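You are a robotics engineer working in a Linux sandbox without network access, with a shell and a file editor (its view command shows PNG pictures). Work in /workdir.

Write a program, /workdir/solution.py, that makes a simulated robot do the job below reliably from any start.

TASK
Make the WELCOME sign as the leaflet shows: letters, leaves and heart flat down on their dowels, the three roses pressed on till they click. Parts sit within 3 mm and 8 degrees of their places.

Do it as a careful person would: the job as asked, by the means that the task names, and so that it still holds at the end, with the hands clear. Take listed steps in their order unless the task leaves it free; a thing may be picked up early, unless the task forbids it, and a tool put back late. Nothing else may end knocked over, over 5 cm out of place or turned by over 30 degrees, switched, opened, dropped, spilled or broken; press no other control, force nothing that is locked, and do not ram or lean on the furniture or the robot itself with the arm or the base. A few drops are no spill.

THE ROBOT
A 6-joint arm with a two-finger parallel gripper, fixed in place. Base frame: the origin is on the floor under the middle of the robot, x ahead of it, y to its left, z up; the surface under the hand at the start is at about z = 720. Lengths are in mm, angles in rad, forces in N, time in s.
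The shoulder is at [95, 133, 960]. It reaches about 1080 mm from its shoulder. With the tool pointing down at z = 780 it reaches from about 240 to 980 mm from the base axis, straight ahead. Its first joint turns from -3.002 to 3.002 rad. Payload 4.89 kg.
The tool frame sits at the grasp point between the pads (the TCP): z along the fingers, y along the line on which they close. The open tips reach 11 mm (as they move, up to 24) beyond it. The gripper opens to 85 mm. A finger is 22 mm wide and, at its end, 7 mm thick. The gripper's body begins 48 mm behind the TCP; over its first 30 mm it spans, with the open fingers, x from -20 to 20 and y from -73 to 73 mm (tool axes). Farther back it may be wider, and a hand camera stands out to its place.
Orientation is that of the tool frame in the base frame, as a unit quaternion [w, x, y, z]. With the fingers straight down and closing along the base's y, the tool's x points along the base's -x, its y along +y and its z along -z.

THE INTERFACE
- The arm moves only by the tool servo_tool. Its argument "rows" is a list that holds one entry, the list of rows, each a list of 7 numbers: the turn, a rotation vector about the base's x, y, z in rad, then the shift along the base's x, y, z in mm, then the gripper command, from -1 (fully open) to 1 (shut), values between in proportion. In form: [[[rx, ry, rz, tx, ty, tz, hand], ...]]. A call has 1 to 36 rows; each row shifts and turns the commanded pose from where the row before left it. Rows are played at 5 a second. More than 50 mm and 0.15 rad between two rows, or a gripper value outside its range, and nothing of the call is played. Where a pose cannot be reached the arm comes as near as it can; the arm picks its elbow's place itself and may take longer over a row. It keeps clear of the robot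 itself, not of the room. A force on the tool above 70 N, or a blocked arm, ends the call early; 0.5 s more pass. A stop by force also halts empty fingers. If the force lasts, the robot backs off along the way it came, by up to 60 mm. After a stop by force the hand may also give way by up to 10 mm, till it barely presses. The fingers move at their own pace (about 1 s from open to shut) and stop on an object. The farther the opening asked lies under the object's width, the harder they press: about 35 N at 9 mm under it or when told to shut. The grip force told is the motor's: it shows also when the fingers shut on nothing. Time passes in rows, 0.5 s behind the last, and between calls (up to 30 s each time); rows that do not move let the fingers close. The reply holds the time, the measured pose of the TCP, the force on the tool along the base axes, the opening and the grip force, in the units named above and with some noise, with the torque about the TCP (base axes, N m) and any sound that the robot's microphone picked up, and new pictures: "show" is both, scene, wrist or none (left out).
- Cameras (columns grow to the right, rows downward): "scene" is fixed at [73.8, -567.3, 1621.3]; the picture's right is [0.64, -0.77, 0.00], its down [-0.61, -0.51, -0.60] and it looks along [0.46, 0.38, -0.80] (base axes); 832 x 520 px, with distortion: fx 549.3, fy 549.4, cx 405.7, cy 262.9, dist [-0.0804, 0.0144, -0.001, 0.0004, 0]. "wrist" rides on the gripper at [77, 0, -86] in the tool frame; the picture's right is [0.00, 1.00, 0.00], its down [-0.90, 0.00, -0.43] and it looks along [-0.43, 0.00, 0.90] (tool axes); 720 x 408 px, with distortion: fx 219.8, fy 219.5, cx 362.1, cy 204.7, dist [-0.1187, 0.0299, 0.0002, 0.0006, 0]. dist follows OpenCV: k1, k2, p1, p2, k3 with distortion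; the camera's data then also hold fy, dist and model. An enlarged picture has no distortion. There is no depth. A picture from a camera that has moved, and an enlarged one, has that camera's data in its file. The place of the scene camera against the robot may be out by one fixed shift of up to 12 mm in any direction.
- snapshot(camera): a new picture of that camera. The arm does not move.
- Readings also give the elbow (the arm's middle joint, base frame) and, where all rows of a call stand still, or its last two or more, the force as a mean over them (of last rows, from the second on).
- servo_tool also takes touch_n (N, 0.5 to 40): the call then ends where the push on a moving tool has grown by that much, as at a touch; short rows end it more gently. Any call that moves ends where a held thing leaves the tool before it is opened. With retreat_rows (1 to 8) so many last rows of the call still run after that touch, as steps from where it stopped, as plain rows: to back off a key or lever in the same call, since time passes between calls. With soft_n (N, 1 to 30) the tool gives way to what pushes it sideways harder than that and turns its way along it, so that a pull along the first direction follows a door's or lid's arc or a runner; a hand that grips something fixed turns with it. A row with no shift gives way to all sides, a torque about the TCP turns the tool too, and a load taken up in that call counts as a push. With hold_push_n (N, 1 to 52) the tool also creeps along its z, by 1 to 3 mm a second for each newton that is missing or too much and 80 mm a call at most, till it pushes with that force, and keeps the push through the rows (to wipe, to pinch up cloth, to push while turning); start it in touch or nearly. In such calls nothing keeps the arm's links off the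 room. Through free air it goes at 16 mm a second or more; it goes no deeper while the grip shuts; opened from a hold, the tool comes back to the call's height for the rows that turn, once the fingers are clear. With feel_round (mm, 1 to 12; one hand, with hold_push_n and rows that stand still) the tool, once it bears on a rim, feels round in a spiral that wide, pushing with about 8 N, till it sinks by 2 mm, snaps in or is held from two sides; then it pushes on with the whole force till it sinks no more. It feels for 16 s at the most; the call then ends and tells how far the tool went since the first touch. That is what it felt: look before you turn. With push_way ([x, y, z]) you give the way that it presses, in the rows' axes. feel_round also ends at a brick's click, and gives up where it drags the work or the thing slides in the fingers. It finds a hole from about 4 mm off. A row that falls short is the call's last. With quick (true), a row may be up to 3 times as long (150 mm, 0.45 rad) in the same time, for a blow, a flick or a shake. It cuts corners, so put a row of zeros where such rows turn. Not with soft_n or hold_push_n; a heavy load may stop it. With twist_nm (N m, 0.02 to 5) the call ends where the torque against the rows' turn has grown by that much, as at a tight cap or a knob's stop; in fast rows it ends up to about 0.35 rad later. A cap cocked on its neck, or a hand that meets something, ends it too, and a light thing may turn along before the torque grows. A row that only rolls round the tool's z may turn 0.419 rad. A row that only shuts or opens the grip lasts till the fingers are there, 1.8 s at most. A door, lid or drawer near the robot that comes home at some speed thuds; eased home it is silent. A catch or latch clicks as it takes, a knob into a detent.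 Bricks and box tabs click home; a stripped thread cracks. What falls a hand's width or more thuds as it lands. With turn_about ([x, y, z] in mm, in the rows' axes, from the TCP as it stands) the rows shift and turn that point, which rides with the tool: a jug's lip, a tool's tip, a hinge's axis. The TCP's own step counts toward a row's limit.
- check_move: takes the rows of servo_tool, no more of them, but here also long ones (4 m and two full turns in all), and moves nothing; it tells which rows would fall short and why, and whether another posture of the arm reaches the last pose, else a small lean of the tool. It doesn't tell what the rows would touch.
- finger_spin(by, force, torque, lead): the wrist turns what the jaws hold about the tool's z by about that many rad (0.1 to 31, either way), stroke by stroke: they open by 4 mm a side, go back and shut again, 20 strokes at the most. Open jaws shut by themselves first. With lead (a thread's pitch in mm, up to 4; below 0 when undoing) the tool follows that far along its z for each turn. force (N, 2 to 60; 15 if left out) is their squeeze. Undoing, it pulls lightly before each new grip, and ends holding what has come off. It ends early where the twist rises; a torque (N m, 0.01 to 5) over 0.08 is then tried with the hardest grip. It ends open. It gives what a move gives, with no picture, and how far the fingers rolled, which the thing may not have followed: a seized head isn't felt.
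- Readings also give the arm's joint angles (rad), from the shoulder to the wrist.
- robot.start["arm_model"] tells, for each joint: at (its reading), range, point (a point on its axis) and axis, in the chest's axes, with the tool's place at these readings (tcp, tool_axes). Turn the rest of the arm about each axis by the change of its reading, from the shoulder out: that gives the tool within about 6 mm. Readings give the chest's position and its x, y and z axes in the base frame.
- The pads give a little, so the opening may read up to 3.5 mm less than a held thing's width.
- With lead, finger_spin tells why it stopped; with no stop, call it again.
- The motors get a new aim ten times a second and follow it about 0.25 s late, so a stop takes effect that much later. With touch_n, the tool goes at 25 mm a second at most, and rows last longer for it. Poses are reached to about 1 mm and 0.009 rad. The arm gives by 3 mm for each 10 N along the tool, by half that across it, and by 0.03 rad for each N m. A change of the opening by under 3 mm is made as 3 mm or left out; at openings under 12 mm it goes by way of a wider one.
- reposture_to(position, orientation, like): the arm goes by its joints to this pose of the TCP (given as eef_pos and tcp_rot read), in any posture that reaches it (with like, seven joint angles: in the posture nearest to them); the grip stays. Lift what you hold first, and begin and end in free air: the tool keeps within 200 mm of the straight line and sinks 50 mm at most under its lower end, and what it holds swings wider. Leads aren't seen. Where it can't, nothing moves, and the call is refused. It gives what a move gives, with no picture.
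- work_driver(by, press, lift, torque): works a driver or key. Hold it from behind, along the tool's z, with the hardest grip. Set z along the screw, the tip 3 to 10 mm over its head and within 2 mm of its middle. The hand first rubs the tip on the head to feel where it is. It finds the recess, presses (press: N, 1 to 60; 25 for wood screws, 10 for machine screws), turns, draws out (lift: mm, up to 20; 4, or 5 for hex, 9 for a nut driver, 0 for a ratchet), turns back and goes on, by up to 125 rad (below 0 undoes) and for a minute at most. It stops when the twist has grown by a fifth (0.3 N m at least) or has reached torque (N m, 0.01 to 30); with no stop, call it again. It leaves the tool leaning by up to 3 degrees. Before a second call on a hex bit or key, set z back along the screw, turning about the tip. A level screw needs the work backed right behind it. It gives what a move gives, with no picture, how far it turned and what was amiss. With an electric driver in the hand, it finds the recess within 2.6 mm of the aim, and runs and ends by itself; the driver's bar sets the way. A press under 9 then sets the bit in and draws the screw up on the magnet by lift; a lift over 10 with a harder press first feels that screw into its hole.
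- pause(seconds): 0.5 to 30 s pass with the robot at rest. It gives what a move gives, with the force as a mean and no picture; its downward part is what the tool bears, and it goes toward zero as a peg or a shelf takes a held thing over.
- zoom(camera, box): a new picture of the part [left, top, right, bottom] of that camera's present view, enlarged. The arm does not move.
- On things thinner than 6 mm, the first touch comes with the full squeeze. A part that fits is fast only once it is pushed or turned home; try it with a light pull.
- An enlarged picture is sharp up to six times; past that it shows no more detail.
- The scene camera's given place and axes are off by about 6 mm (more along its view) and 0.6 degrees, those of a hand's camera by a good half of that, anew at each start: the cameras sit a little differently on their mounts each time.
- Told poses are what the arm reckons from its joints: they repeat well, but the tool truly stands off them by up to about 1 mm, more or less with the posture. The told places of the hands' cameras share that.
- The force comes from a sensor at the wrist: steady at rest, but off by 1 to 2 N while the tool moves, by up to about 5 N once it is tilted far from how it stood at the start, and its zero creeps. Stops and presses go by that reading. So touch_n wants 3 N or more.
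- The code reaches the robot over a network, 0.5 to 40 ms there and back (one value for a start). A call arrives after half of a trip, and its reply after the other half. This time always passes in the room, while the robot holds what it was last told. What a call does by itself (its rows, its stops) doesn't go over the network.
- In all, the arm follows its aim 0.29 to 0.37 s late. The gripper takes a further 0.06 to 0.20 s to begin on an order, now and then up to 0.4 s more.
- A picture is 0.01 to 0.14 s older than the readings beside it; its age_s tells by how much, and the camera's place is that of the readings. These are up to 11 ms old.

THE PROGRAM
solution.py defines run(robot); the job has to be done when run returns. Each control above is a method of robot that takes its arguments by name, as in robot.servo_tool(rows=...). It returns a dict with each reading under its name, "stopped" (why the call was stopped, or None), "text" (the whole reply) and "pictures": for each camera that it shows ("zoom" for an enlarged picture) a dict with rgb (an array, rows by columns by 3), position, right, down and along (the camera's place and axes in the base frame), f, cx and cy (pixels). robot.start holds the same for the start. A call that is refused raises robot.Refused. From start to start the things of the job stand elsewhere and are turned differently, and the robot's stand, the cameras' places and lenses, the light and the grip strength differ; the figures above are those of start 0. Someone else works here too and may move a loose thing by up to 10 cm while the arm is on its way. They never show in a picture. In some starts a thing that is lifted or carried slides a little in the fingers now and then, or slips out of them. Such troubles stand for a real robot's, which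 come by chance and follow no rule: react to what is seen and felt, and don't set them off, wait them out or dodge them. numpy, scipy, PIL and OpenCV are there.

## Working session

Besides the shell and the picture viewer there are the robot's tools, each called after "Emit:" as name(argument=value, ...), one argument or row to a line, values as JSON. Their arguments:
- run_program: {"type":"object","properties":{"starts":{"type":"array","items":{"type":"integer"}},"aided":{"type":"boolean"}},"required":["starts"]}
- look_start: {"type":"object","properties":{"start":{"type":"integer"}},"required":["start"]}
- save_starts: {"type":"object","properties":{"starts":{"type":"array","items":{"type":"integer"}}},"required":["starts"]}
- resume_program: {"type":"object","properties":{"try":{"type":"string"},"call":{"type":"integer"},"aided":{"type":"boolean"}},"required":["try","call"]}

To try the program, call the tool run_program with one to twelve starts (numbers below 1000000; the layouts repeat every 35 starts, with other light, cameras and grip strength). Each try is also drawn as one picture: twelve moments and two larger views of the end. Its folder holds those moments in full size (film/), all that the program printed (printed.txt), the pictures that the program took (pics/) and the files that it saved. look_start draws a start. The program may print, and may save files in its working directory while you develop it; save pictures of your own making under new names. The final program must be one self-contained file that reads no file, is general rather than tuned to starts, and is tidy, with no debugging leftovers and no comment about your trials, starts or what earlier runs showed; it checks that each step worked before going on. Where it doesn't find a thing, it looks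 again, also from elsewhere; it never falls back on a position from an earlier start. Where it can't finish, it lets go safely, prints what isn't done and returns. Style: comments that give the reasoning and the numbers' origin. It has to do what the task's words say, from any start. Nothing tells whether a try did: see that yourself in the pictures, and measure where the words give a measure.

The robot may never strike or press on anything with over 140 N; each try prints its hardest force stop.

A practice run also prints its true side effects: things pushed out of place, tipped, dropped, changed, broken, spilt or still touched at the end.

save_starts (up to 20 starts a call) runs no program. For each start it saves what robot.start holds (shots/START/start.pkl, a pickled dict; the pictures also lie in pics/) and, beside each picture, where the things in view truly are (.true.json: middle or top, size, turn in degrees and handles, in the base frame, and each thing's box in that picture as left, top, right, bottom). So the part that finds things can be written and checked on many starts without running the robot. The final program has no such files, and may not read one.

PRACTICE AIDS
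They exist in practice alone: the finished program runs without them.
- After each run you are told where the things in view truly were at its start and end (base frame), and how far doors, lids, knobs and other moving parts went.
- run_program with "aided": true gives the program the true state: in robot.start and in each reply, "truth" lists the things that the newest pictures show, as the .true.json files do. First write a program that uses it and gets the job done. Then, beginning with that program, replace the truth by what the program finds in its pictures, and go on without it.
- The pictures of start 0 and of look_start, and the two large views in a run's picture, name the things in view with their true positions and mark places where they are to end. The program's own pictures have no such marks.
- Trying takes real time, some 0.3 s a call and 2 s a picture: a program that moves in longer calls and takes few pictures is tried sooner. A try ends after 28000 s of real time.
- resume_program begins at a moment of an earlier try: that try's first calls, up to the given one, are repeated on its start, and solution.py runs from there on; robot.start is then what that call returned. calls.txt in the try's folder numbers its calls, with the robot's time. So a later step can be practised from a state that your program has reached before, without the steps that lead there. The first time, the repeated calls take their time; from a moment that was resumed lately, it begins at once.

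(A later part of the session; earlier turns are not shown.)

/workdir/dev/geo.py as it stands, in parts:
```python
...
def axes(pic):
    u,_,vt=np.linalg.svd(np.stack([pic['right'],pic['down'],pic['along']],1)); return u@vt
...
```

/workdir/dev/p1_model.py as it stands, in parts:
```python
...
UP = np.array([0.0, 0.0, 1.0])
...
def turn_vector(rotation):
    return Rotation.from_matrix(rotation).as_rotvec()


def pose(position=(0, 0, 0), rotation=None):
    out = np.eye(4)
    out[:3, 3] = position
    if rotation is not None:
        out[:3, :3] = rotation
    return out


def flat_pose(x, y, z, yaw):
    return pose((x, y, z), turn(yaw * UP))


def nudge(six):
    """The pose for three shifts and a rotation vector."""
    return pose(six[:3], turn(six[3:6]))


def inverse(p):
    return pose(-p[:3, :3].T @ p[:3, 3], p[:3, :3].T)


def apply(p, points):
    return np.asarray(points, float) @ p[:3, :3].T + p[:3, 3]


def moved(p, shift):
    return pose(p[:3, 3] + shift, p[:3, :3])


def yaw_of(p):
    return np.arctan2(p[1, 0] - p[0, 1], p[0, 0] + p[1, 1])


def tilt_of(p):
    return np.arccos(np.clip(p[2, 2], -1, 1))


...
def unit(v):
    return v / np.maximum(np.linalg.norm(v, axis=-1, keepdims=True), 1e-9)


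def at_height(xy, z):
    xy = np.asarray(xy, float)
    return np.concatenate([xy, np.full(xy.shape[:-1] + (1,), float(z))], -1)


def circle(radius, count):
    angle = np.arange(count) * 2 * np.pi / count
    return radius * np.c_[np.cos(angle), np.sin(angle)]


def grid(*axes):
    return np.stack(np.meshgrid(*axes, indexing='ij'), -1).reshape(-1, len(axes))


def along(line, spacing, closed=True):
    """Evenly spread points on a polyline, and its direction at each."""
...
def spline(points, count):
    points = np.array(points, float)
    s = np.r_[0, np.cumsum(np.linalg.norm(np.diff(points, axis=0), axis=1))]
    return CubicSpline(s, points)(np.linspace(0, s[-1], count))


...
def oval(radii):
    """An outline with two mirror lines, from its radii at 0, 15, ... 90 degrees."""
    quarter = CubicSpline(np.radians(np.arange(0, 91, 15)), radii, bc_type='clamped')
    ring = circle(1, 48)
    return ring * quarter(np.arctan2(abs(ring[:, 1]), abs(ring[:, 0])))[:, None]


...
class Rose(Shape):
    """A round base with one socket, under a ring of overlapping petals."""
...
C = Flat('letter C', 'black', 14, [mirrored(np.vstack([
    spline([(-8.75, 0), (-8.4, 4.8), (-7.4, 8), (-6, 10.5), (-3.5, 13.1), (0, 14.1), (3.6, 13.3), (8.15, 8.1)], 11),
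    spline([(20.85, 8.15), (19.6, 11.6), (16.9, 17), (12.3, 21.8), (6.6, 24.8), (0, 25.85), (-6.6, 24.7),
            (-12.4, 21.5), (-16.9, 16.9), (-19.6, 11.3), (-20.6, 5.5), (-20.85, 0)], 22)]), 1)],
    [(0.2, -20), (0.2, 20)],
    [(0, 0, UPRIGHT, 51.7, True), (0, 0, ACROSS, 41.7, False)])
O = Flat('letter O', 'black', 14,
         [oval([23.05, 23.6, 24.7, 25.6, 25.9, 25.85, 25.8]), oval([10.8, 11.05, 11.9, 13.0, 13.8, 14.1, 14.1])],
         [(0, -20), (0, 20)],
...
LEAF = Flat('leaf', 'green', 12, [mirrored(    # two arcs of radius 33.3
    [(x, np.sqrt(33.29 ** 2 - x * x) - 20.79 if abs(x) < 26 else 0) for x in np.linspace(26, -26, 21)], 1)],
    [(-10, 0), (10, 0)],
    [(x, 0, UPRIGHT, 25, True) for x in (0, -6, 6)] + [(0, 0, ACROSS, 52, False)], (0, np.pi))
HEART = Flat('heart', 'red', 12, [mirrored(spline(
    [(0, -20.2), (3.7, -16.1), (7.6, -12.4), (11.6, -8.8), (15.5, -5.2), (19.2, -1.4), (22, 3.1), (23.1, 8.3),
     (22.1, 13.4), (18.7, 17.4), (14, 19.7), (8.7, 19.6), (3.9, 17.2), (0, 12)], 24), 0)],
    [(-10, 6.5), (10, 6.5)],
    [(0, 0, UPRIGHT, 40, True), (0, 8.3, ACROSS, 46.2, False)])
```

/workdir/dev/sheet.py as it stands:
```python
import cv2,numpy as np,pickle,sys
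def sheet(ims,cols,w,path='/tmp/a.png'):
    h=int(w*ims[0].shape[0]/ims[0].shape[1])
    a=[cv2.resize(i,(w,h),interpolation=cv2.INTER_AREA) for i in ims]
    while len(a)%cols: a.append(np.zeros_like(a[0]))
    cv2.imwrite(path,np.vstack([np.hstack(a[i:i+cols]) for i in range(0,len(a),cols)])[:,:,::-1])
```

```bash
cd /workdir/dev; python3 - <<'EOF'
s=open('p1_model.py').read()
a=s.index("    spline([(-8.75"); b=s.index("    [(0.2, -20)")
s=s[:a]+"""    spline([(-8.75, 0), (-8.35, 4.8), (-7.75, 7.75), (-6.3, 11), (-3.6, 13.4), (0, 14.1), (3.6, 13.5),
            (6.5, 11.2), (8.15, 8.1)], 11),
    spline([(20.85, 8.15), (20, 11.6), (17.6, 17.6), (13, 22.4), (6.8, 25.3), (0, 25.85), (-6.7, 25.2),
            (-12.9, 22.3), (-17.3, 17.3), (-19.8, 11.4), (-20.6, 5.5), (-20.85, 0)], 22)]), 1)],
"""+s[b:]
s=s.replace("[oval([23.05, 23.6, 24.7, 25.6, 25.9, 25.85, 25.8]), oval([10.8, 11.05, 11.9, 13.0, 13.8, 14.1, 14.1])],","[oval([23.05, 23.5, 24.8, 25.95, 26.45, 26.25, 25.8]), oval([10.8, 11.1, 11.9, 12.95, 13.8, 14.2, 14.1])],")
a=s.index("    [(0, -20.2)"); b=s.index("    [(-10, 6.5)")
s=s[:a]+"""    [(0, -20.3), (3.2, -15.8), (6.7, -12.3), (10.5, -9), (14.1, -5.6), (17.7, -2.1), (20.9, 1.7), (22.7, 6.3),
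     (22.8, 11.2), (20.6, 15.7), (16.8, 18.8), (12, 20), (7.1, 19.2), (3, 16.4), (0, 11.7)], 24), 0)],
"""+s[b:]
open('p1_model.py','w').write(s)
EOF
cat > p2_rose.py <<'EOF'
LARGE_ROSE = Rose('large rose', 'red', 27, (20, 10), [(k * 0.8976, 1.1, 22, 24, 24, 17, 19, 17) for k in range(7)], [(12, 25)])
SMALL_ROSE = Rose('small rose', 'pink', 23, (16, 10), [(k * 1.047, 1.2, 18, 19.5, 19.5, 15, 17, 15) for k in range(6)], [(10, 22)])
EOF
cat > p3_board.py <<'EOF'

# The leaflet's steps in their order: shape, and x, y and turn (degrees) on the board.
PLACES = [(shape, flat_pose(x, y, 0, np.radians(angle))) for shape, x, y, angle in [
    (W, -138.2, 0, 0), (E, -86, 0, 0), (L, -45.9, 0, 0), (C, -2.7, 0, 0),
    (O, 46.95, 0, 0), (M, 101, 0, 0), (E, 149.3, 0, 0),
    (LEAF, -112, 88, 24.4), (LEAF, 112, 88, -24.4), (LEAF, -115, -83, -42.3), (LEAF, 115, -83, 42.3),
    (LEAF, -60, -112, -12.2), (LEAF, 60, -112, 12.2),
    (HEART, 0, -112.5, 0),
    (LARGE_ROSE, 0, 118, 0), (SMALL_ROSE, -58, 106, 0), (SMALL_ROSE, 58, 106, 0)]]
SHAPES = [W, E, L, C, O, M, LEAF, HEART, LARGE_ROSE, SMALL_ROSE]

BOARD_RADIUS, BOARD_THICKNESS, BAND = 184.9, 20.0, 46.3     # BAND: half the white stripe
DOWEL_HEIGHT, DOWEL_RADIUS, HOLE_RADIUS = 9.5, 2.5, 3.0
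MAT_HALF, MAT_THICKNESS = np.array([140.0, 110.0]), 9.0     # the two trays that the parts lie about
LEAFLET = np.array([[0, -210, 0], [0, 210, 0], [158, 210, 262], [158, -210, 262]], float)


# ----------------------------------------------------------------- pictures

class View:
    """An enlarged (so undistorted) picture, and where the camera and the tool stood."""

    def __init__(self, picture, camera, tool, opening):
        self.rgb = cv2.GaussianBlur(picture['rgb'].astype(np.float32), (0, 0), 0.7)
        self.f, self.centre = picture['f'], np.array([picture['cx'], picture['cy']])
        self.size = np.array(self.rgb.shape[1::-1])
        self.camera, self.tool, self.opening = camera, tool, opening
        self.hidden = np.zeros(self.rgb.shape[:2], np.uint8)
        for piece in hand_pieces(opening):
            corners = self.project(apply(tool, piece)).clip(-3e4, 3e4)
            cv2.fillConvexPoly(self.hidden, cv2.convexHull(np.int32(corners)), 1)

    def project(self, points):
        local = (points - self.camera[:3, 3]) @ self.camera[:3, :3]
        return local[..., :2] / np.maximum(local[..., 2:], 1.0) * self.f + self.centre

    def on_level(self, pixels, z):
        """Where the rays through these pixels meet a level plane."""
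        rays = at_height((np.asarray(pixels) - self.centre) / self.f, 1) @ self.camera[:3, :3].T
        return self.camera[:3, 3] + rays * (z - self.camera[2, 3]) / rays[..., 2:]

    def pixels_per_mm(self, point):
        return self.f / max(1.0, (point - self.camera[:3, 3]) @ self.camera[:3, 2])

    def colours(self, pixels):
        return sample(self.rgb, pixels)

    def shows(self, pixels):
        inside = ((pixels > 2) & (pixels < self.size - 3)).all(-1)
        return inside & (sample(self.hidden, pixels, cv2.INTER_NEAREST) == 0)


def sample(image, pixels, how=cv2.INTER_LINEAR):
    pixels = np.asarray(pixels, np.float32)
    table = pixels.reshape(len(pixels), -1, 2)
    return cv2.remap(image, table, None, how).reshape(pixels.shape[:-1] + image.shape[2:])


def tip_reach(opening):
    """How far the fingertips stand beyond the TCP; measured by touching the table."""
    return np.interp(opening, [0, 10.5, 25.2, 42.4, 53.1, 68.5, 85.3], [24.1, 24.4, 24, 22.4, 20.3, 16.7, 10.8])


def hand_pieces(opening):
    """Convex pieces, in the tool frame, that cover the hand as its own camera sees it."""
    half, tip = opening / 2, tip_reach(opening)
    pieces = [grid([-21, 21], [-75, 75], [-50, -80])]
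    for side in (-1, 1):
        pad = grid([-12, 12], [half - 1, half + 9], [tip + 1, tip - 40])
        knuckle = grid([-15, 15], [half + 1, half + 23], [tip - 27, tip - 50])
        links = np.vstack([grid([-21, 21], [half + 1, half + 28], [tip - 37]), grid([-21, 21], [5, 75], [-62])])
        pieces += [piece * [1, side, 1] for piece in (pad, knuckle, links)]
    return pieces


def brightness(rgb):
    return np.log(rgb.sum(-1) / 3 + 8)


def warmth(rgb):
    """High on wood, low on the table and on white paint; shadows leave it alone."""
    return np.log((rgb[..., 0] + 8) / (rgb[..., 2] + 8))


def blush(rgb):
    """Above zero on red and pink, far below on green, near zero on table and wood."""
    return np.log((rgb[..., 0] + 8) * (rgb[..., 2] + 8) / (rgb[..., 1] + 8) ** 2)


def likeness(colour, rgb):
    """A measure that falls by about 1 from a part of this colour to what it lies on."""
    if colour == 'black':
        return -np.log(rgb[..., 0] + 8)
    if colour == 'green':
        return -1.6 * blush(rgb)
    return (2.5 if colour == 'pink' else 1.0) * blush(rgb)


class Edges:
    """Points of a model, each with the line in one picture that it should lie on."""

    def __init__(self, view, points, pixels, normals, weight=1.0):
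        self.view, self.points, self.pixels, self.normals, self.weight = view, points, pixels, normals, weight

    def misses(self, placed):
        return ((self.view.project(apply(placed, self.points)) - self.pixels) * self.normals).sum(1)


def across(view, points, ways):
    """The pixels of these points, and unit normals of the edges that run along `ways`."""
    pixels = view.project(points)
    tangent = unit(view.project(points + 0.1 * ways) - pixels)
    return pixels, np.c_[tangent[:, 1], -tangent[:, 0]]


def scan(view, pixels, normals, reach, respond, least):
    """Searches along each normal for the peak of a response; gives the offsets and which count."""
    if not len(pixels):
        return np.zeros(0), np.zeros(0, bool)
    steps = np.arange(-np.ceil(reach) - 5, np.ceil(reach) + 5.1, 0.5)
    track = pixels[:, None] + normals[:, None] * steps[:, None]
    response = respond(view.colours(track))
    # A peak near the expected place wins over a somewhat stronger one far from it.
    allowed = (abs(steps) <= reach) & ndimage.minimum_filter1d(view.shows(track), 13, axis=1)
    peak = (response * allowed * (1 - 0.5 * (steps / reach) ** 2)).argmax(1).clip(3, len(steps) - 4)
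    rows = np.arange(len(peak))
    for _ in range(2):
        peak = peak + np.argmax([response[rows, peak + k] for k in (-1, 0, 1)], 0) - 1
    a, b, c = (response[rows, peak + k] for k in (-1, 0, 1))
    offset = steps[peak] + 0.25 * (a - c) / np.minimum(a + c - 2 * b, -1e-9)
    return offset, allowed[rows, peak] & (b > least) & (b >= a) & (b >= c)


def fall(values):
    """The size of a step down along each row of half-pixel samples."""
    return -8 * ndimage.gaussian_filter1d(values, 2.2, axis=1, order=1)


def solve(start, misses, spread, rounds=6):
    """Robust least squares (Cauchy weights, 0.6 px) with a Gaussian prior about zero."""
    x, spread = np.array(start, float), np.array(spread, float)
    for k in range(rounds):
        r, weight = misses(x)
        slope = np.stack([(misses(x + d)[0] - r) / 1e-4 for d in np.eye(len(x)) * 1e-4], 1)
        scale = max(0.6, 1.5 * np.median(abs(r)))
        w = weight / (1 + (r / scale) ** 2) / scale ** 2
        x -= np.linalg.solve(slope.T @ (slope * w[:, None]) + np.diag(spread ** -2.0),
                             slope.T @ (w * r) + x / spread ** 2)
    return x


def gather(edge_sets, placed):
    """All misses for one pose of the model, with their weights."""
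    return (np.concatenate([e.misses(placed) for e in edge_sets]),
            np.concatenate([np.full(len(e.points), e.weight) for e in edge_sets]))


# ------------------------------------------------- fitting a part to pictures

def draw(shape, placed, project, size):
    """The part's silhouette as a mask, under a projection to pixels."""
    mask = np.zeros(size[::-1], np.uint8)
    pixels = np.int32(np.round(project(apply(placed, shape.corners)).clip(-4000, 4000) * 16))
    first = 0
    for face in shape.faces:
        rings = []
        for ring in face:
            rings.append(pixels[first:first + len(ring)])
            first += len(ring)
        cv2.fillPoly(mask, rings, 1, shift=4)
    return mask


def silhouette(view, shape, placed):
    """The model's edge points on the silhouette: points, pixels and outward normals."""
    pixels, normals = across(view, apply(placed, shape.points), shape.ways @ placed[:3, :3].T)
    corner = pixels.min(0) - 12
    fine = min(2.0, 900 / np.ptp(pixels, axis=0).max())
    size = np.int32((pixels.max(0) + 12 - corner) * fine)
    mask = draw(shape, placed, lambda p: (view.project(p) - corner) * fine, size)
    steps = np.array([-4, -1.8, 1.8, 4])[:, None] / fine
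    filled = sample(mask, (pixels[:, None] + normals[:, None] * steps - corner) * fine, cv2.INTER_NEAREST)
    side = filled @ np.array([1, 1, -1, -1])
    keep = abs(side) == 2
    return shape.points[keep], pixels[keep], normals[keep] * np.sign(side[keep])[:, None]


def part_edges(view, shape, placed, reach_mm):
    """Finds the silhouette and the holes' rims; also tells how many points were looked for."""
    reach = max(2.0, reach_mm * view.pixels_per_mm(placed[:3, 3]))
    points, pixels, normals = silhouette(view, shape, placed)
    seen = view.shows(pixels + 4 * normals) & view.shows(pixels - 4 * normals)
    points, pixels, normals = points[seen], pixels[seen], normals[seen]
    offset, good = scan(view, pixels, normals, reach, lambda rgb: fall(likeness(shape.colour, rgb)), 0.16)
    pixels = pixels + offset[:, None] * normals
    # Colour ratios pull an edge towards its darker side; the plain colour step has no such bias.
    offset, sharp = scan(view, pixels, normals, 2.5, lambda rgb: np.linalg.norm(fall(rgb), axis=2), 5)
    good &= sharp
    found = [Edges(view, points[good], (pixels + offset[:, None] * normals)[good], normals[good])]
    if isinstance(shape, Flat) and reach_mm < 1.5:
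        ring = at_height(circle(1, 14), 0)
        rims = np.vstack([at_height(hole, shape.height) + HOLE_RADIUS * ring for hole in shape.holes])
        pixels, normals = across(view, apply(placed, rims), np.tile(np.cross(ring, UP), (2, 1)) @ placed[:3, :3].T)
        offset, good = scan(view, pixels, normals, reach, lambda rgb: -fall(brightness(rgb)), 0.08)
        found.append(Edges(view, rims[good], (pixels + offset[:, None] * normals)[good], normals[good], 0.5))
    return found, len(points)


def fit_part(views, shape, guess, spread, reaches=(4, 2.5, 1.4, 0.8, 0.5)):
    """Refines a pose; also gives the share of the outline that then lies within 0.35 mm of an edge.

    `spread` says how far the guess may be out: three shifts and three turns in the part's axes.
    """
    x, share = np.zeros(6), 0.0
    middle = guess @ pose(UP * shape.height / 2)
    back = pose(-UP * shape.height / 2)
    for reach in reaches:
        found = [part_edges(view, shape, middle @ nudge(x) @ back, reach) for view in views]
        edge_sets = [edges for sets, _ in found for edges in sets]
        if sum(len(edges.points) for edges in edge_sets) < 25:
            return guess, 0.0
        x = solve(x, lambda x: gather(edge_sets, middle @ nudge(x) @ back), spread, 4)
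        placed = middle @ nudge(x) @ back
        hits = sum((abs(sets[0].misses(placed)) < max(1.0, 0.35 * sets[0].view.pixels_per_mm(placed[:3, 3]))).sum()
                   for sets, _ in found)
        share = hits / max(1, sum(count for _, count in found))
    return placed, share


# ------------------------------------------------ fitting the board to pictures

def etched_lines():
    """Points on the etched outlines: places, directions, and the step that each belongs to."""
    rows = [(apply(place, at_height(points, 0)), at_height(ways, 0) @ place[:3, :3].T, np.full(len(points), k))
            for k, (shape, place) in enumerate(PLACES) if isinstance(shape, Flat)
            for points, ways in (along(outline, 2.0) for outline in shape.outlines)]
    return [np.concatenate(column) for column in zip(*rows)]


def painted_edges():
    """Points on the rim and on the white stripe's sides, directed so that bare wood lies to the left."""
    rim, ways = along(circle(BOARD_RADIUS, 360), 6)
    wood = abs(rim[:, 1]) > BAND + 6
    x = np.arange(-165, 166, 5.0)
    points = [rim[wood]] + [np.c_[x, np.full(len(x), side * BAND)] for side in (1, -1)]
    ways = [ways[wood]] + [np.tile([side, 0], (len(x), 1)) for side in (1, -1)]
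    return at_height(np.vstack(points), 0), at_height(np.vstack(ways), 0)


ETCHED, PAINTED = etched_lines(), painted_edges()


def board_edges(view, board, reach_mm, covered=()):
    """Finds the stripe and the rim and, once the pose is close, the etched lines."""
    reach = max(2.0, reach_mm * view.pixels_per_mm(board[:3, 3]))
    points, ways = PAINTED
    placed = apply(board, points)
    pixels, normals = across(view, placed, -ways @ board[:3, :3].T)
    # Where the rim faces the camera its side shows below it, in the same wood.
    faces_camera = (np.linalg.norm(points, axis=1) > BOARD_RADIUS - 1) & (
        ((placed - board[:3, 3]) * (view.camera[:3, 3] - placed)).sum(1) > 0)
    offset, good = scan(view, pixels, normals, reach, lambda rgb: fall(warmth(rgb)), 0.12)
    good &= ~faces_camera
    found = [Edges(view, points[good], (pixels + offset[:, None] * normals)[good], normals[good], 0.1)]
    if reach_mm < 2.5:
        points, ways, step = ETCHED
        pixels, normals = across(view, apply(board, points), ways @ board[:3, :3].T)
        keep = view.shows(pixels) & ~np.isin(step, covered)
        points, pixels, normals = points[keep], pixels[keep], normals[keep]
        offset, good = scan(view, pixels, normals, reach, lambda rgb: 12 * ndimage.gaussian_filter1d(
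            np.log(rgb[..., 0] + 0.3 * rgb[..., 1] + 10), 2.2, axis=1, order=2), 0.025)
        found.append(Edges(view, points[good], (pixels + offset[:, None] * normals)[good], normals[good]))
    return found


def fit_board(views, guess, spread, reaches, covered=()):
    """Refines the board's pose; also gives how many points of the last kind sought agree with it."""
    x, agreeing = np.zeros(6), 0
    for reach in reaches:
        found = [board_edges(view, guess @ nudge(x), reach, covered) for view in views]
        edge_sets = [edges for sets in found for edges in sets]
        if sum(len(edges.points) for edges in edge_sets) < 20:
            return guess, 0
        x = solve(x, lambda x: gather(edge_sets, guess @ nudge(x)), spread, 4)
        agreeing = sum((abs(sets[-1].misses(guess @ nudge(x))) < 0.8).sum() for sets in found)
    return guess @ nudge(x), agreeing
EOF
cat > lib.py <<'EOF'
import pickle,sys
src=''.join(open('/workdir/dev/'+f).read() for f in ('p1_model.py','p2_rose.py','p3_board.py'))
exec(compile(src,'sol','exec'))
def told(pic):
    u,_,vt=np.linalg.svd(np.stack([pic['right'],pic['down'],pic['along']],1)); return pose(pic['position'],u@vt)
X0,Z0=pickle.load(open('/workdir/dev/cal0.pkl','rb'))
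MOUNT=pose([76.85,0,-85.96],np.array([[-1.58e-03,-9.0234e-01,-4.3101e-01],[1,-1.74e-03,-3e-05],[-7.2e-04,-4.3101e-01,9.0235e-01]]))
def oldview(l,X=X0,op=85): T=told(l['pic']); return View(l['pic'],T@nudge(X),T@inverse(MOUNT),op)
def overlay(v,shape,P,z=1,sets=None):
    im=cv2.resize(((v.rgb/255)**.7*255).astype(np.uint8),None,fx=z,fy=z)
    im[cv2.resize(v.hidden,None,fx=z,fy=z)>0,2]=120
    pts,px,n=silhouette(v,shape,P)
    for p in px: cv2.circle(im,tuple(np.int32(((p+.5)*z-.5)*16)),16,(0,255,255),-1,cv2.LINE_AA,4)
    for e in part_edges(v,shape,P,.8)[0]:
        for p in e.pixels: cv2.circle(im,tuple(np.int32(((p+.5)*z-.5)*16)),12,(255,0,0),-1,cv2.LINE_AA,4)
    return im
EOF
cat > t1.py <<'EOF'
from lib import *
from sheet import sheet
import time
Lg=pickle.load(open('../runs/004_start0/log.pkl','rb'))
tr={l['name']:None for l in Lg}
truth=Lg[0]['truth']
ims=[]
info={'w1':(W,607,196,736,-93),'e2':(E,759,260,732,-176),'l3':(L,435,240,731,69),'c4':(C,691,324,736,8),'o5':(O,599,355,736,-68),'m6':(M,490,389,733,112),'e7':(E,697,200,736,-84),'leaf9':(LEAF,628,-487,735,-77),'leaf12':(LEAF,446,-380,731,-171),'heart14':(HEART,574,284,735,9)}
for k,(s,x,y,z,yaw) in info.items():
    vs=[oldview(l) for l in Lg if l['name'].endswith(k)]
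    t=time.time(); P,sh=fit_part(vs,s,flat_pose(x,y,z-s.height/2,np.radians(yaw)),[5,5,5,.3,.3,.2],(5,4,2.5,1.4,.8,.5))
    c=apply(P,UP*s.height/2)
    print(k,(c-[x,y,z]).round(2),np.degrees([yaw_of(P),tilt_of(P)]).round(1),round(sh,2),round(time.time()-t,2),end=' | ')
    S=[part_edges(v,s,P,.5)[0] for v in vs]
    print('fat',[round(-np.median(e[0].misses(P))/e[0].view.pixels_per_mm(c),3) for e in S],'hole',[round(-np.median(e[1].misses(P))/e[0].view.pixels_per_mm(c),2) for e in S])
    for v in vs:
        Q,sh=fit_part([v],s,P,[5,5,5,.3,.3,.2],(1.4,.8,.5)); D=inverse(P)@Q; print('     single',(Q[:3,3]-P[:3,3]).round(2),np.degrees(turn_vector(D[:3,:3])).round(2),round(sh,2))
    ims.append(overlay(vs[1],s,P)[:,130:590])
sheet(ims,4,420)
EOF
python3 t1.py
```

```text
w1 [-0.31  1.31 -0.86] [-92.6   0.6] 0.72 0.09 | fat [np.float64(-0.159), np.float64(-0.12), np.float64(0.002)] hole [np.float64(-0.11), np.float64(-0.09), np.float64(-0.09)]
     single [ 0.05  0.18 -1.44] [-0.27  0.46  0.13] 0.72
     single [ 0.73 -0.11 -0.71] [ 0.73 -0.04  0.18] 0.87
     single [-0.11 -0.6  -0.42] [0.47 1.86 0.23] 0.9
e2 [-0.71  0.9  -0.89] [-176.5   17.6] 0.49 0.08 | fat [np.float64(-0.104), np.float64(-0.013), np.float64(-0.042)] hole [np.float64(-0.1), np.float64(-0.2), np.float64(-0.16)]
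     single [ 0.19  0.05 -1.67] [ 0.91  4.3  -0.24] 0.59
     single [ 0.09 -0.06  0.2 ] [-0.   -1.88 -0.04] 0.67
     single [-0.29 -1.72 -2.19] [ 1.47 -0.22 -0.28] 0.82
l3 [-0.83  1.15 -0.95] [68.9 15.5] 0.68 0.07 | fat [np.float64(-0.035), np.float64(-0.085), np.float64(-0.002)] hole [np.float64(-0.05), np.float64(-0.12), np.float64(-0.04)]
     single [-0.02  0.05 -1.02] [ 1.2   1.65 -0.23] 0.86
     single [ 1.58 -0.21 -1.99] [-2.39 -1.08  0.7 ] 0.88
     single [-0.51  0.39  0.89] [-0.61 -3.99  0.75] 0.77
c4 [-1.02  0.94 -0.48] [8.2 0.1] 0.7 0.08 | fat [np.float64(-0.052), np.float64(-0.002), np.float64(0.01)] hole [np.float64(-0.12), np.float64(-0.14), np.float64(-0.09)]
     single [ 0.06 -0.05 -0.33] [-0.22 -0.13  0.19] 0.89
     single [ 0.41  0.08 -0.42] [-0.08  0.53 -0.26] 0.84
     single [-0.13 -1.39 -1.63] [-1.27 -0.99  0.03] 0.9
o5 [-0.18  1.04 -0.79] [-67.7   0.4] 0.79 0.07 | fat [np.float64(-0.016), np.float64(-0.014), np.float64(-0.087)] hole [np.float64(-0.1), np.float64(-0.06), np.float64(-0.12)]
     single [ 0.13 -0.02  0.13] [ 0.22  0.05 -0.38] 0.95
     single [ 0.23  0.15 -0.37] [1.17 0.14 0.41] 0.75
     single [-0.11 -0.69 -0.41] [-0.19 -1.48 -0.3 ] 0.75
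m6 [-1.3   0.65 -0.25] [111.9  10.1] 0.76 0.09 | fat [np.float64(-0.116), np.float64(-0.103), np.float64(-0.16)] hole [np.float64(-0.11), np.float64(-0.17), np.float64(-0.15)]
     single [ 0.07  0.09 -0.79] [-0.63 -0.21 -0.01] 0.87
     single [ 0.75 -0.1  -0.61] [0.12 1.08 0.02] 0.93
     single [ 0.06 -0.87 -1.22] [0.54 1.41 0.04] 0.73
e7 [-0.37  1.06 -1.05] [-83.5   1.2] 0.71 0.08 | fat [np.float64(-0.046), np.float64(-0.193), np.float64(-0.002)] hole [np.float64(-0.23), np.float64(-0.07), np.float64(-0.12)]
     single [-0.01 -0.06 -0.05] [-0.15  0.11 -0.09] 0.61
     single [ 1.03 -0.22 -1.46] [ 1.21 -0.88  0.15] 0.88
     single [-0.16  0.36  0.35] [-0.22 -0.45 -0.1 ] 0.72
leaf9 [-0.63  0.73 -0.83] [-77.5   1.3] 0.84 0.05 | fat [np.float64(0.022), np.float64(-0.198), np.float64(-0.039)] hole [np.float64(-0.05), np.float64(-0.13), np.float64(-0.03)]
     single [0.85 0.03 0.29] [ 3.91 -1.34  0.23] 0.96
     single [ 1.01 -0.21 -1.58] [ 0.97 -0.56 -0.19] 0.99
     single [ 0.04 -1.02 -1.15] [2.07 0.07 0.79] 0.94
leaf12 [-0.39  0.67 -0.82] [-171.7   12.8] 0.77 0.06 | fat [np.float64(-0.091), np.float64(0.027), np.float64(-0.11)] hole [np.float64(-0.06), np.float64(-0.11), np.float64(-0.08)]
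     single [-0.12 -0.05 -1.3 ] [ 0.39 -0.49  0.21] 0.87
     single [ 0.39 -0.17 -0.29] [ 0.8  -1.28  0.01] 0.9
     single [-0.32 -1.4  -2.08] [ 0.95 -2.02 -0.83] 0.95
heart14 [-0.36  0.53 -0.06] [9.  0.2] 0.95 0.06 | fat [np.float64(0.022), np.float64(0.03), np.float64(-0.016)] hole [np.float64(-0.26), np.float64(-0.23), np.float64(-0.19)]
     single [ 0.18 -0.19  0.29] [-1.3  -0.69  0.05] 0.97
     single [-0.07 -0.06  0.18] [ 0.11 -0.   -0.05] 0.92
     single [-0.05  0.05 -0.06] [ 0.39 -0.21  0.03] 0.98
```

View /tmp/a.png

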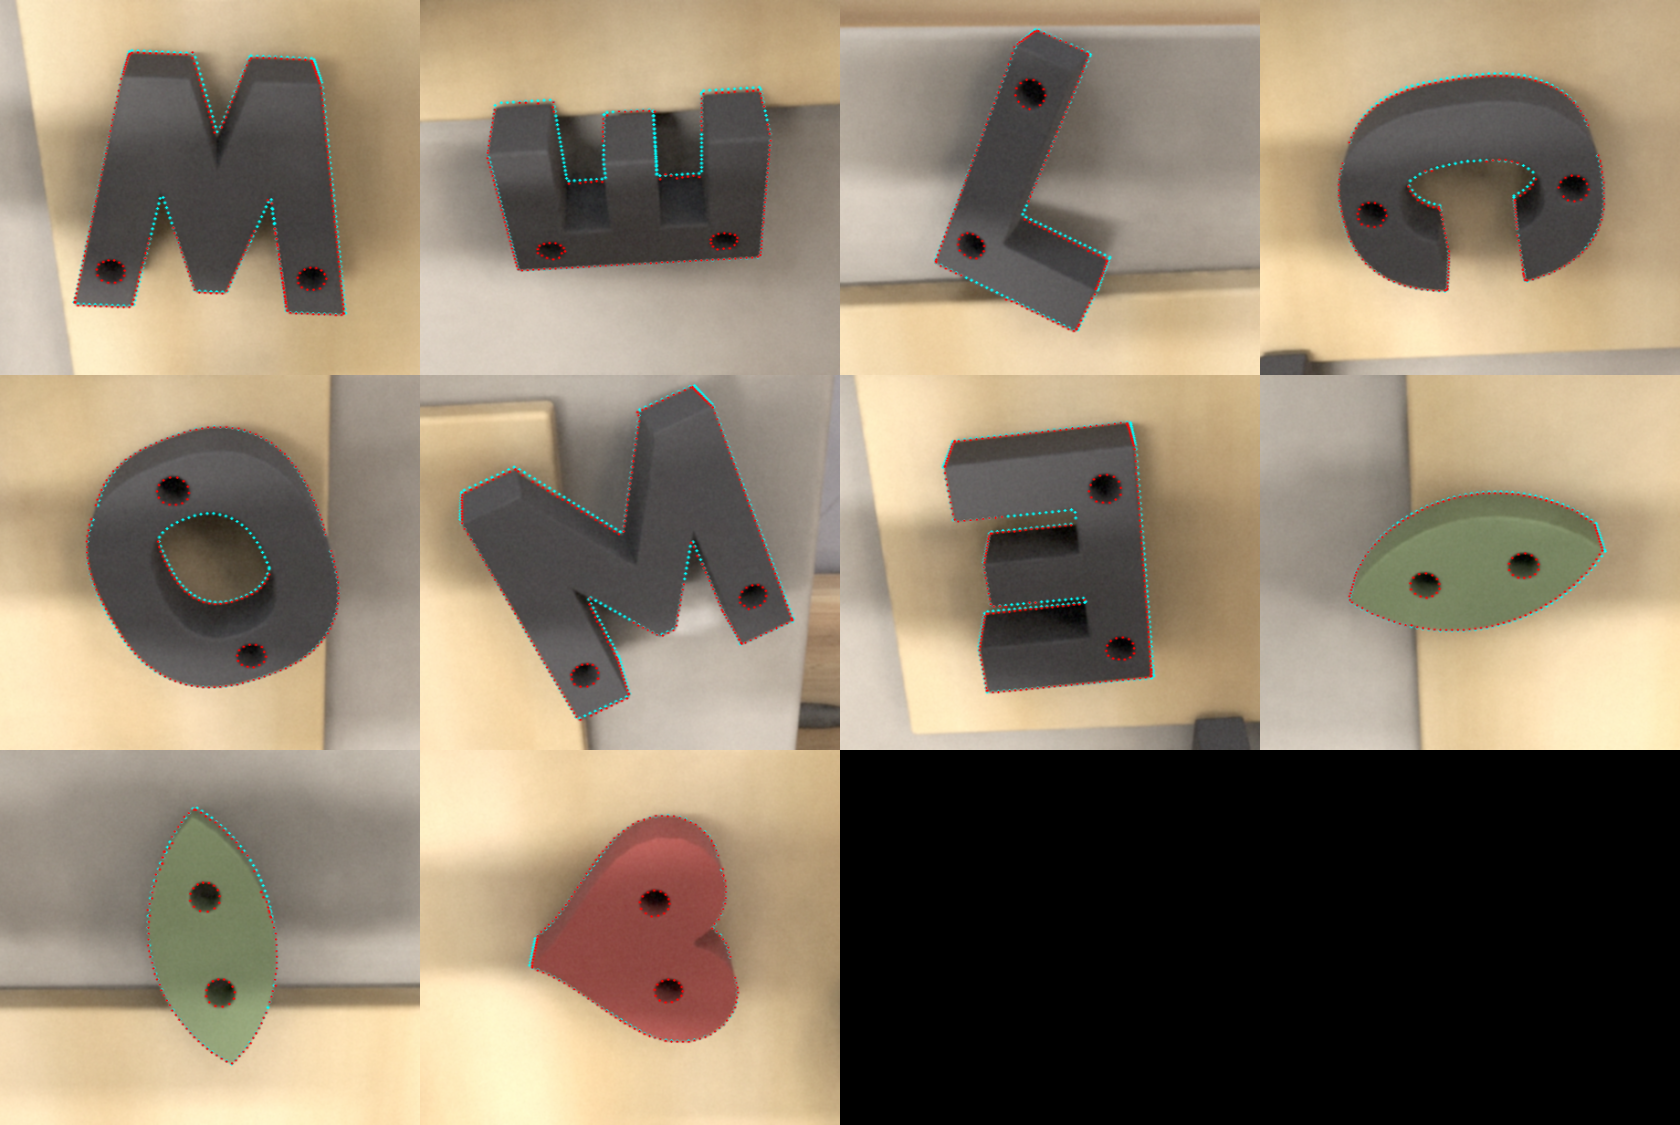

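```bash
cd /workdir/dev; cat > t2.py <<'EOF'
from lib import *
from scipy.optimize import least_squares
Lg=pickle.load(open('../runs/004_start0/log.pkl','rb'))
info={'w1':(W,607,196,736,-93),'e2':(E,759,260,732,-176),'l3':(L,435,240,731,69),'c4':(C,691,324,736,8),'o5':(O,599,355,736,-68),'m6':(M,490,389,733,112),'e7':(E,697,200,736,-84),'leaf9':(LEAF,628,-487,735,-77),'leaf12':(LEAF,446,-380,731,-171),'heart14':(HEART,574,284,735,9)}
for k,(s,x,y,z,yaw) in info.items():
    vs=[oldview(l) for l in Lg if l['name'].endswith(k)]
    P,sh=fit_part(vs,s,flat_pose(x,y,z-s.height/2,np.radians(yaw)),[5,5,5,.3,.3,.2],(5,4,2.5,1.4,.8,.5))
    S=[part_edges(v,s,P,.7)[0] for v in vs]
    def f(v):
        out=[]
        for i,(e,h) in enumerate(S):
            Q=moved(P@nudge(v[:6]),v[14+3*i:17+3*i]); ppm=e.view.pixels_per_mm(P[:3,3])
            p=e.points.copy(); lo=p[:,2]<.01; hi=p[:,2]>s.height-.01; p[lo,2]+=v[6]; p[hi,2]-=v[7]
            r=((e.view.project(apply(Q,p))-e.pixels)*e.normals).sum(1)/ppm+v[8]; out.append(r[lo|hi])
            p=h.points.copy(); w=np.linalg.norm(p[:,None,:2]-s.holes,axis=2).argmin(1); p[:,:2]+=v[10:14].reshape(2,2)[w]+(p[:,:2]-s.holes[w])*v[9]/3
            out.append(((h.view.project(apply(Q,p))-h.pixels)*h.normals).sum(1)/ppm)
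        return np.r_[np.concatenate(out),v[14:]*.5,v[7]*.02]
    r=least_squares(f,np.zeros(23),loss='cauchy',f_scale=.08); v=r.x
    Q=P@nudge(v[:6]); print(k,'z',Q[2,3].round(2),'tilt',np.degrees(tilt_of(Q)).round(1),'lo,hi,fat,hole',v[6:10].round(2),'holes',v[10:14].round(2),'jit',abs(v[14:]).max().round(2),np.median(abs(r.fun)).round(3))
    if k in('w1','e7','m6','l3','leaf9','heart14','c4'):
        # residual along the outline
        o=s.outlines[0]; n=len(o); acc=[[] for _ in range(n)]
        for i,(e,h) in enumerate(S):
            Q=moved(P@nudge(v[:6]),v[14+3*i:17+3*i]); p=e.points.copy(); lo=p[:,2]<.01; hi=p[:,2]>s.height-.01; p[lo,2]+=v[6]; p[hi,2]-=v[7]
            rr=((e.view.project(apply(Q,p))-e.pixels)*e.normals).sum(1)/e.view.pixels_per_mm(P[:3,3])
            a,b=o,np.roll(o,-1,0); t=(((p[:,None,:2]-a)*(b-a)).sum(2)/((b-a)**2).sum(1)).clip(0,1); w=np.linalg.norm(p[:,None,:2]-a-t[...,None]*(b-a),axis=2).argmin(1)
            for j in np.where(lo|hi)[0]: acc[w[j]].append(-rr[j])
        print('    ',' '.join('%.2f'%np.median(a) if a else '--' for a in acc))
EOF
python3 t2.py
cat > t3.py <<'EOF'
from lib import *
from sheet import sheet
from scipy.optimize import least_squares
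Lg=pickle.load(open('../runs/005_start0/log.pkl','rb'))
ims=[]
for name,c,z0,N,r in (('large',(605,-390),729.3,7,24),('small',(433,-518),720.3,6,19.5)):
    vs=[oldview(l) for l in Lg if l['name']==name]
    # visual hull: radius against angle and height
    ms=[]
    for v in vs:
        b=blush(v.rgb); m=(b>(0.45 if name=='large' else 0.17)).astype(np.uint8); n,lab=cv2.connectedComponents(m); u=v.project(np.r_[c,z0+12]); m=ndimage.binary_fill_holes(lab==lab[int(u[1]),int(u[0])]); ms.append(m.astype(np.float32))
    c=np.array(c)+[-.5,1]
    th=np.radians(np.arange(0,360,2.)); rr=np.arange(0,28,.1); zz=np.arange(0,30,.5)
    G=grid(th,zz,rr); Pts=np.c_[c[0]+G[:,2]*np.cos(G[:,0]),c[1]+G[:,2]*np.sin(G[:,0]),z0+G[:,1]].reshape(len(th)*len(zz),len(rr),3)
    cnt=sum((sample(m,v.project(Pts))<.5).astype(int) for m,v in zip(ms,vs))
    R=((cnt<2).cumprod(1).sum(1)*.1).reshape(len(th),len(zz))
    print(name); print(np.c_[zz,np.median(R,0),R.max(0)][::2].round(1).T)
    im=cv2.applyColorMap(np.uint8(((R.T[::-1]-r+7)/8*255).clip(0,255)),cv2.COLORMAP_TURBO); ims.append(cv2.resize(im,(1440,360),interpolation=cv2.INTER_NEAREST))
    pickle.dump((th,zz,R),open(name+'_hull.pkl','wb'))
cv2.imwrite('/tmp/a.png',np.vstack(ims))
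EOF
python3 t3.py
```

```text
w1 z 728.78 tilt 0.5 lo,hi,fat,hole [-0.35  0.2  -0.18 -0.13] holes [ 0.06 -0.22 -0.   -0.2 ] jit 0.64 0.038
     -0.13 -0.11 -0.19 -0.15 -0.19 -0.21 0.02 -0.23 -0.17 -0.18 -0.19 -0.14 -0.16
e2 z 724.57 tilt 17.4 lo,hi,fat,hole [ 0.68  0.23  0.02 -0.19] holes [ 0.1  -0.05  0.07 -0.07] jit 0.37 0.042
l3 z 724.55 tilt 16.3 lo,hi,fat,hole [ 0.56 -0.07 -0.16 -0.16] holes [-0.12  0.09 -0.13 -0.03] jit 0.86 0.029
     -0.16 -0.15 -0.49 -0.13 -0.16 -0.13
c4 z 728.42 tilt 0.4 lo,hi,fat,hole [ 0.95  0.29  0.06 -0.13] holes [-0.22  0.   -0.21 -0.01] jit 0.18 0.061
     0.80 0.03 -0.24 0.02 -0.12 0.09 0.06 0.03 -0.04 -0.09 0.14 -0.13 -0.04 -0.10 -0.03 0.07 0.14 0.09 0.05 0.02 0.09 0.11 0.13 0.16 0.13 0.13 0.09 -0.01 -0.05 -0.00 0.08 0.04 0.03 0.06 -0.03 -0.09 -0.03 0.07 0.11 0.12 0.15 0.10 0.11 0.08 0.04 0.04 0.08 0.15 0.08 -0.07 -0.19 -0.16 -0.20 0.11 -0.10 -0.11 0.01 0.12 0.19 -0.05 0.11 -0.13 -0.07 1.02
o5 z 729.02 tilt 0.3 lo,hi,fat,hole [ 0.85  0.27 -0.04 -0.14] holes [-0.01  0.02  0.04 -0.14] jit 0.4 0.069
m6 z 725.82 tilt 11.1 lo,hi,fat,hole [ 0.1   0.25 -0.13 -0.15] holes [ 0.06  0.15 -0.05  0.14] jit 0.34 0.041
     -0.12 -0.19 -0.03 -0.15 0.17 -0.11 -0.09 0.09 -0.15 0.01 -0.18 -0.08 0.05
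e7 z 728.0 tilt 0.5 lo,hi,fat,hole [ 0.62  0.24  0.06 -0.14] holes [ 0.1  -0.02  0.04 -0.06] jit 0.33 0.036
     0.07 0.06 0.08 -0.07 0.08 -0.30 0.07 -0.01 0.07 0.08 0.07 0.06
leaf9 z 728.34 tilt 0.3 lo,hi,fat,hole [ 0.9   0.36  0.02 -0.13] holes [-0.02 -0.01  0.04 -0.02] jit 0.3 0.042
     0.00 0.09 0.04 -0.02 -0.02 -0.00 0.00 0.04 0.06 0.05 0.02 0.03 0.03 0.01 -0.01 0.03 0.01 0.07 0.11 -0.02 0.01 0.14 0.04 -0.02 -0.01 0.03 0.02 0.04 0.08 0.03 0.04 0.07 0.07 -0.03 -0.06 -0.05 0.00 0.03 0.12 0.02
leaf12 z 724.93 tilt 12.1 lo,hi,fat,hole [ 0.65  0.19 -0.12 -0.1 ] holes [-0.03 -0.07 -0.12 -0.08] jit 0.6 0.047
heart14 z 728.74 tilt 0.1 lo,hi,fat,hole [ 0.15  0.21  0.1  -0.21] holes [-0.01 -0.17 -0.02 -0.18] jit 0.29 0.054
     0.16 0.10 0.09 0.04 0.01 0.07 0.17 0.25 0.17 0.09 0.10 0.13 0.20 0.09 0.01 0.02 0.04 0.18 0.15 0.18 0.09 0.05 -0.10 -0.11 0.06 0.07 0.17 0.16 0.20 0.05 0.03 0.01 0.07 0.17 0.12 0.09 0.08 0.16 0.27 0.17 0.06 0.03 0.04 0.08 0.10 0.16
large
[[ 0.   1.   2.   3.   4.   5.   6.   7.   8.   9.  10.  11.  12.  13.
  14.  15.  16.  17.  18.  19.  20.  21.  22.  23.  24.  25.  26.  27.
  28.  29. ]
 [19.4 19.8 20.2 20.4 20.6 20.8 21.  21.2 21.4 21.5 21.7 21.9 22.1 22.2
  22.4 22.6 22.6 22.7 22.1 21.1 20.2 18.9 17.6 16.3 14.8 13.4 12.  10.6
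   9.3  8. ]
 [19.7 20.2 20.6 20.8 21.1 21.4 21.6 21.8 22.1 22.6 23.  23.4 23.6 24.
  24.  24.1 24.  23.7 23.  22.1 21.1 19.7 18.5 17.5 16.3 15.  13.6 12.1
  10.3  8.8]]
small
[[ 0.   1.   2.   3.   4.   5.   6.   7.   8.   9.  10.  11.  12.  13.
  14.  15.  16.  17.  18.  19.  20.  21.  22.  23.  24.  25.  26.  27.
  28.  29. ]
 [15.6 15.9 16.2 16.5 16.6 16.7 16.9 17.  17.2 17.4 17.5 17.7 17.8 18.
  18.1 18.2 18.  17.3 16.3 15.2 14.1 13.  11.8 10.4  9.1  7.5  5.9  4.3
   2.6  0.8]
 [15.9 16.2 16.6 16.8 17.1 17.4 17.7 17.6 17.8 18.  18.4 18.9 19.1 19.5
  19.3 19.1 18.9 18.1 17.4 16.1 14.7 13.7 12.6 11.3 10.2  8.8  7.6  5.5
   3.5  1.5]]
```

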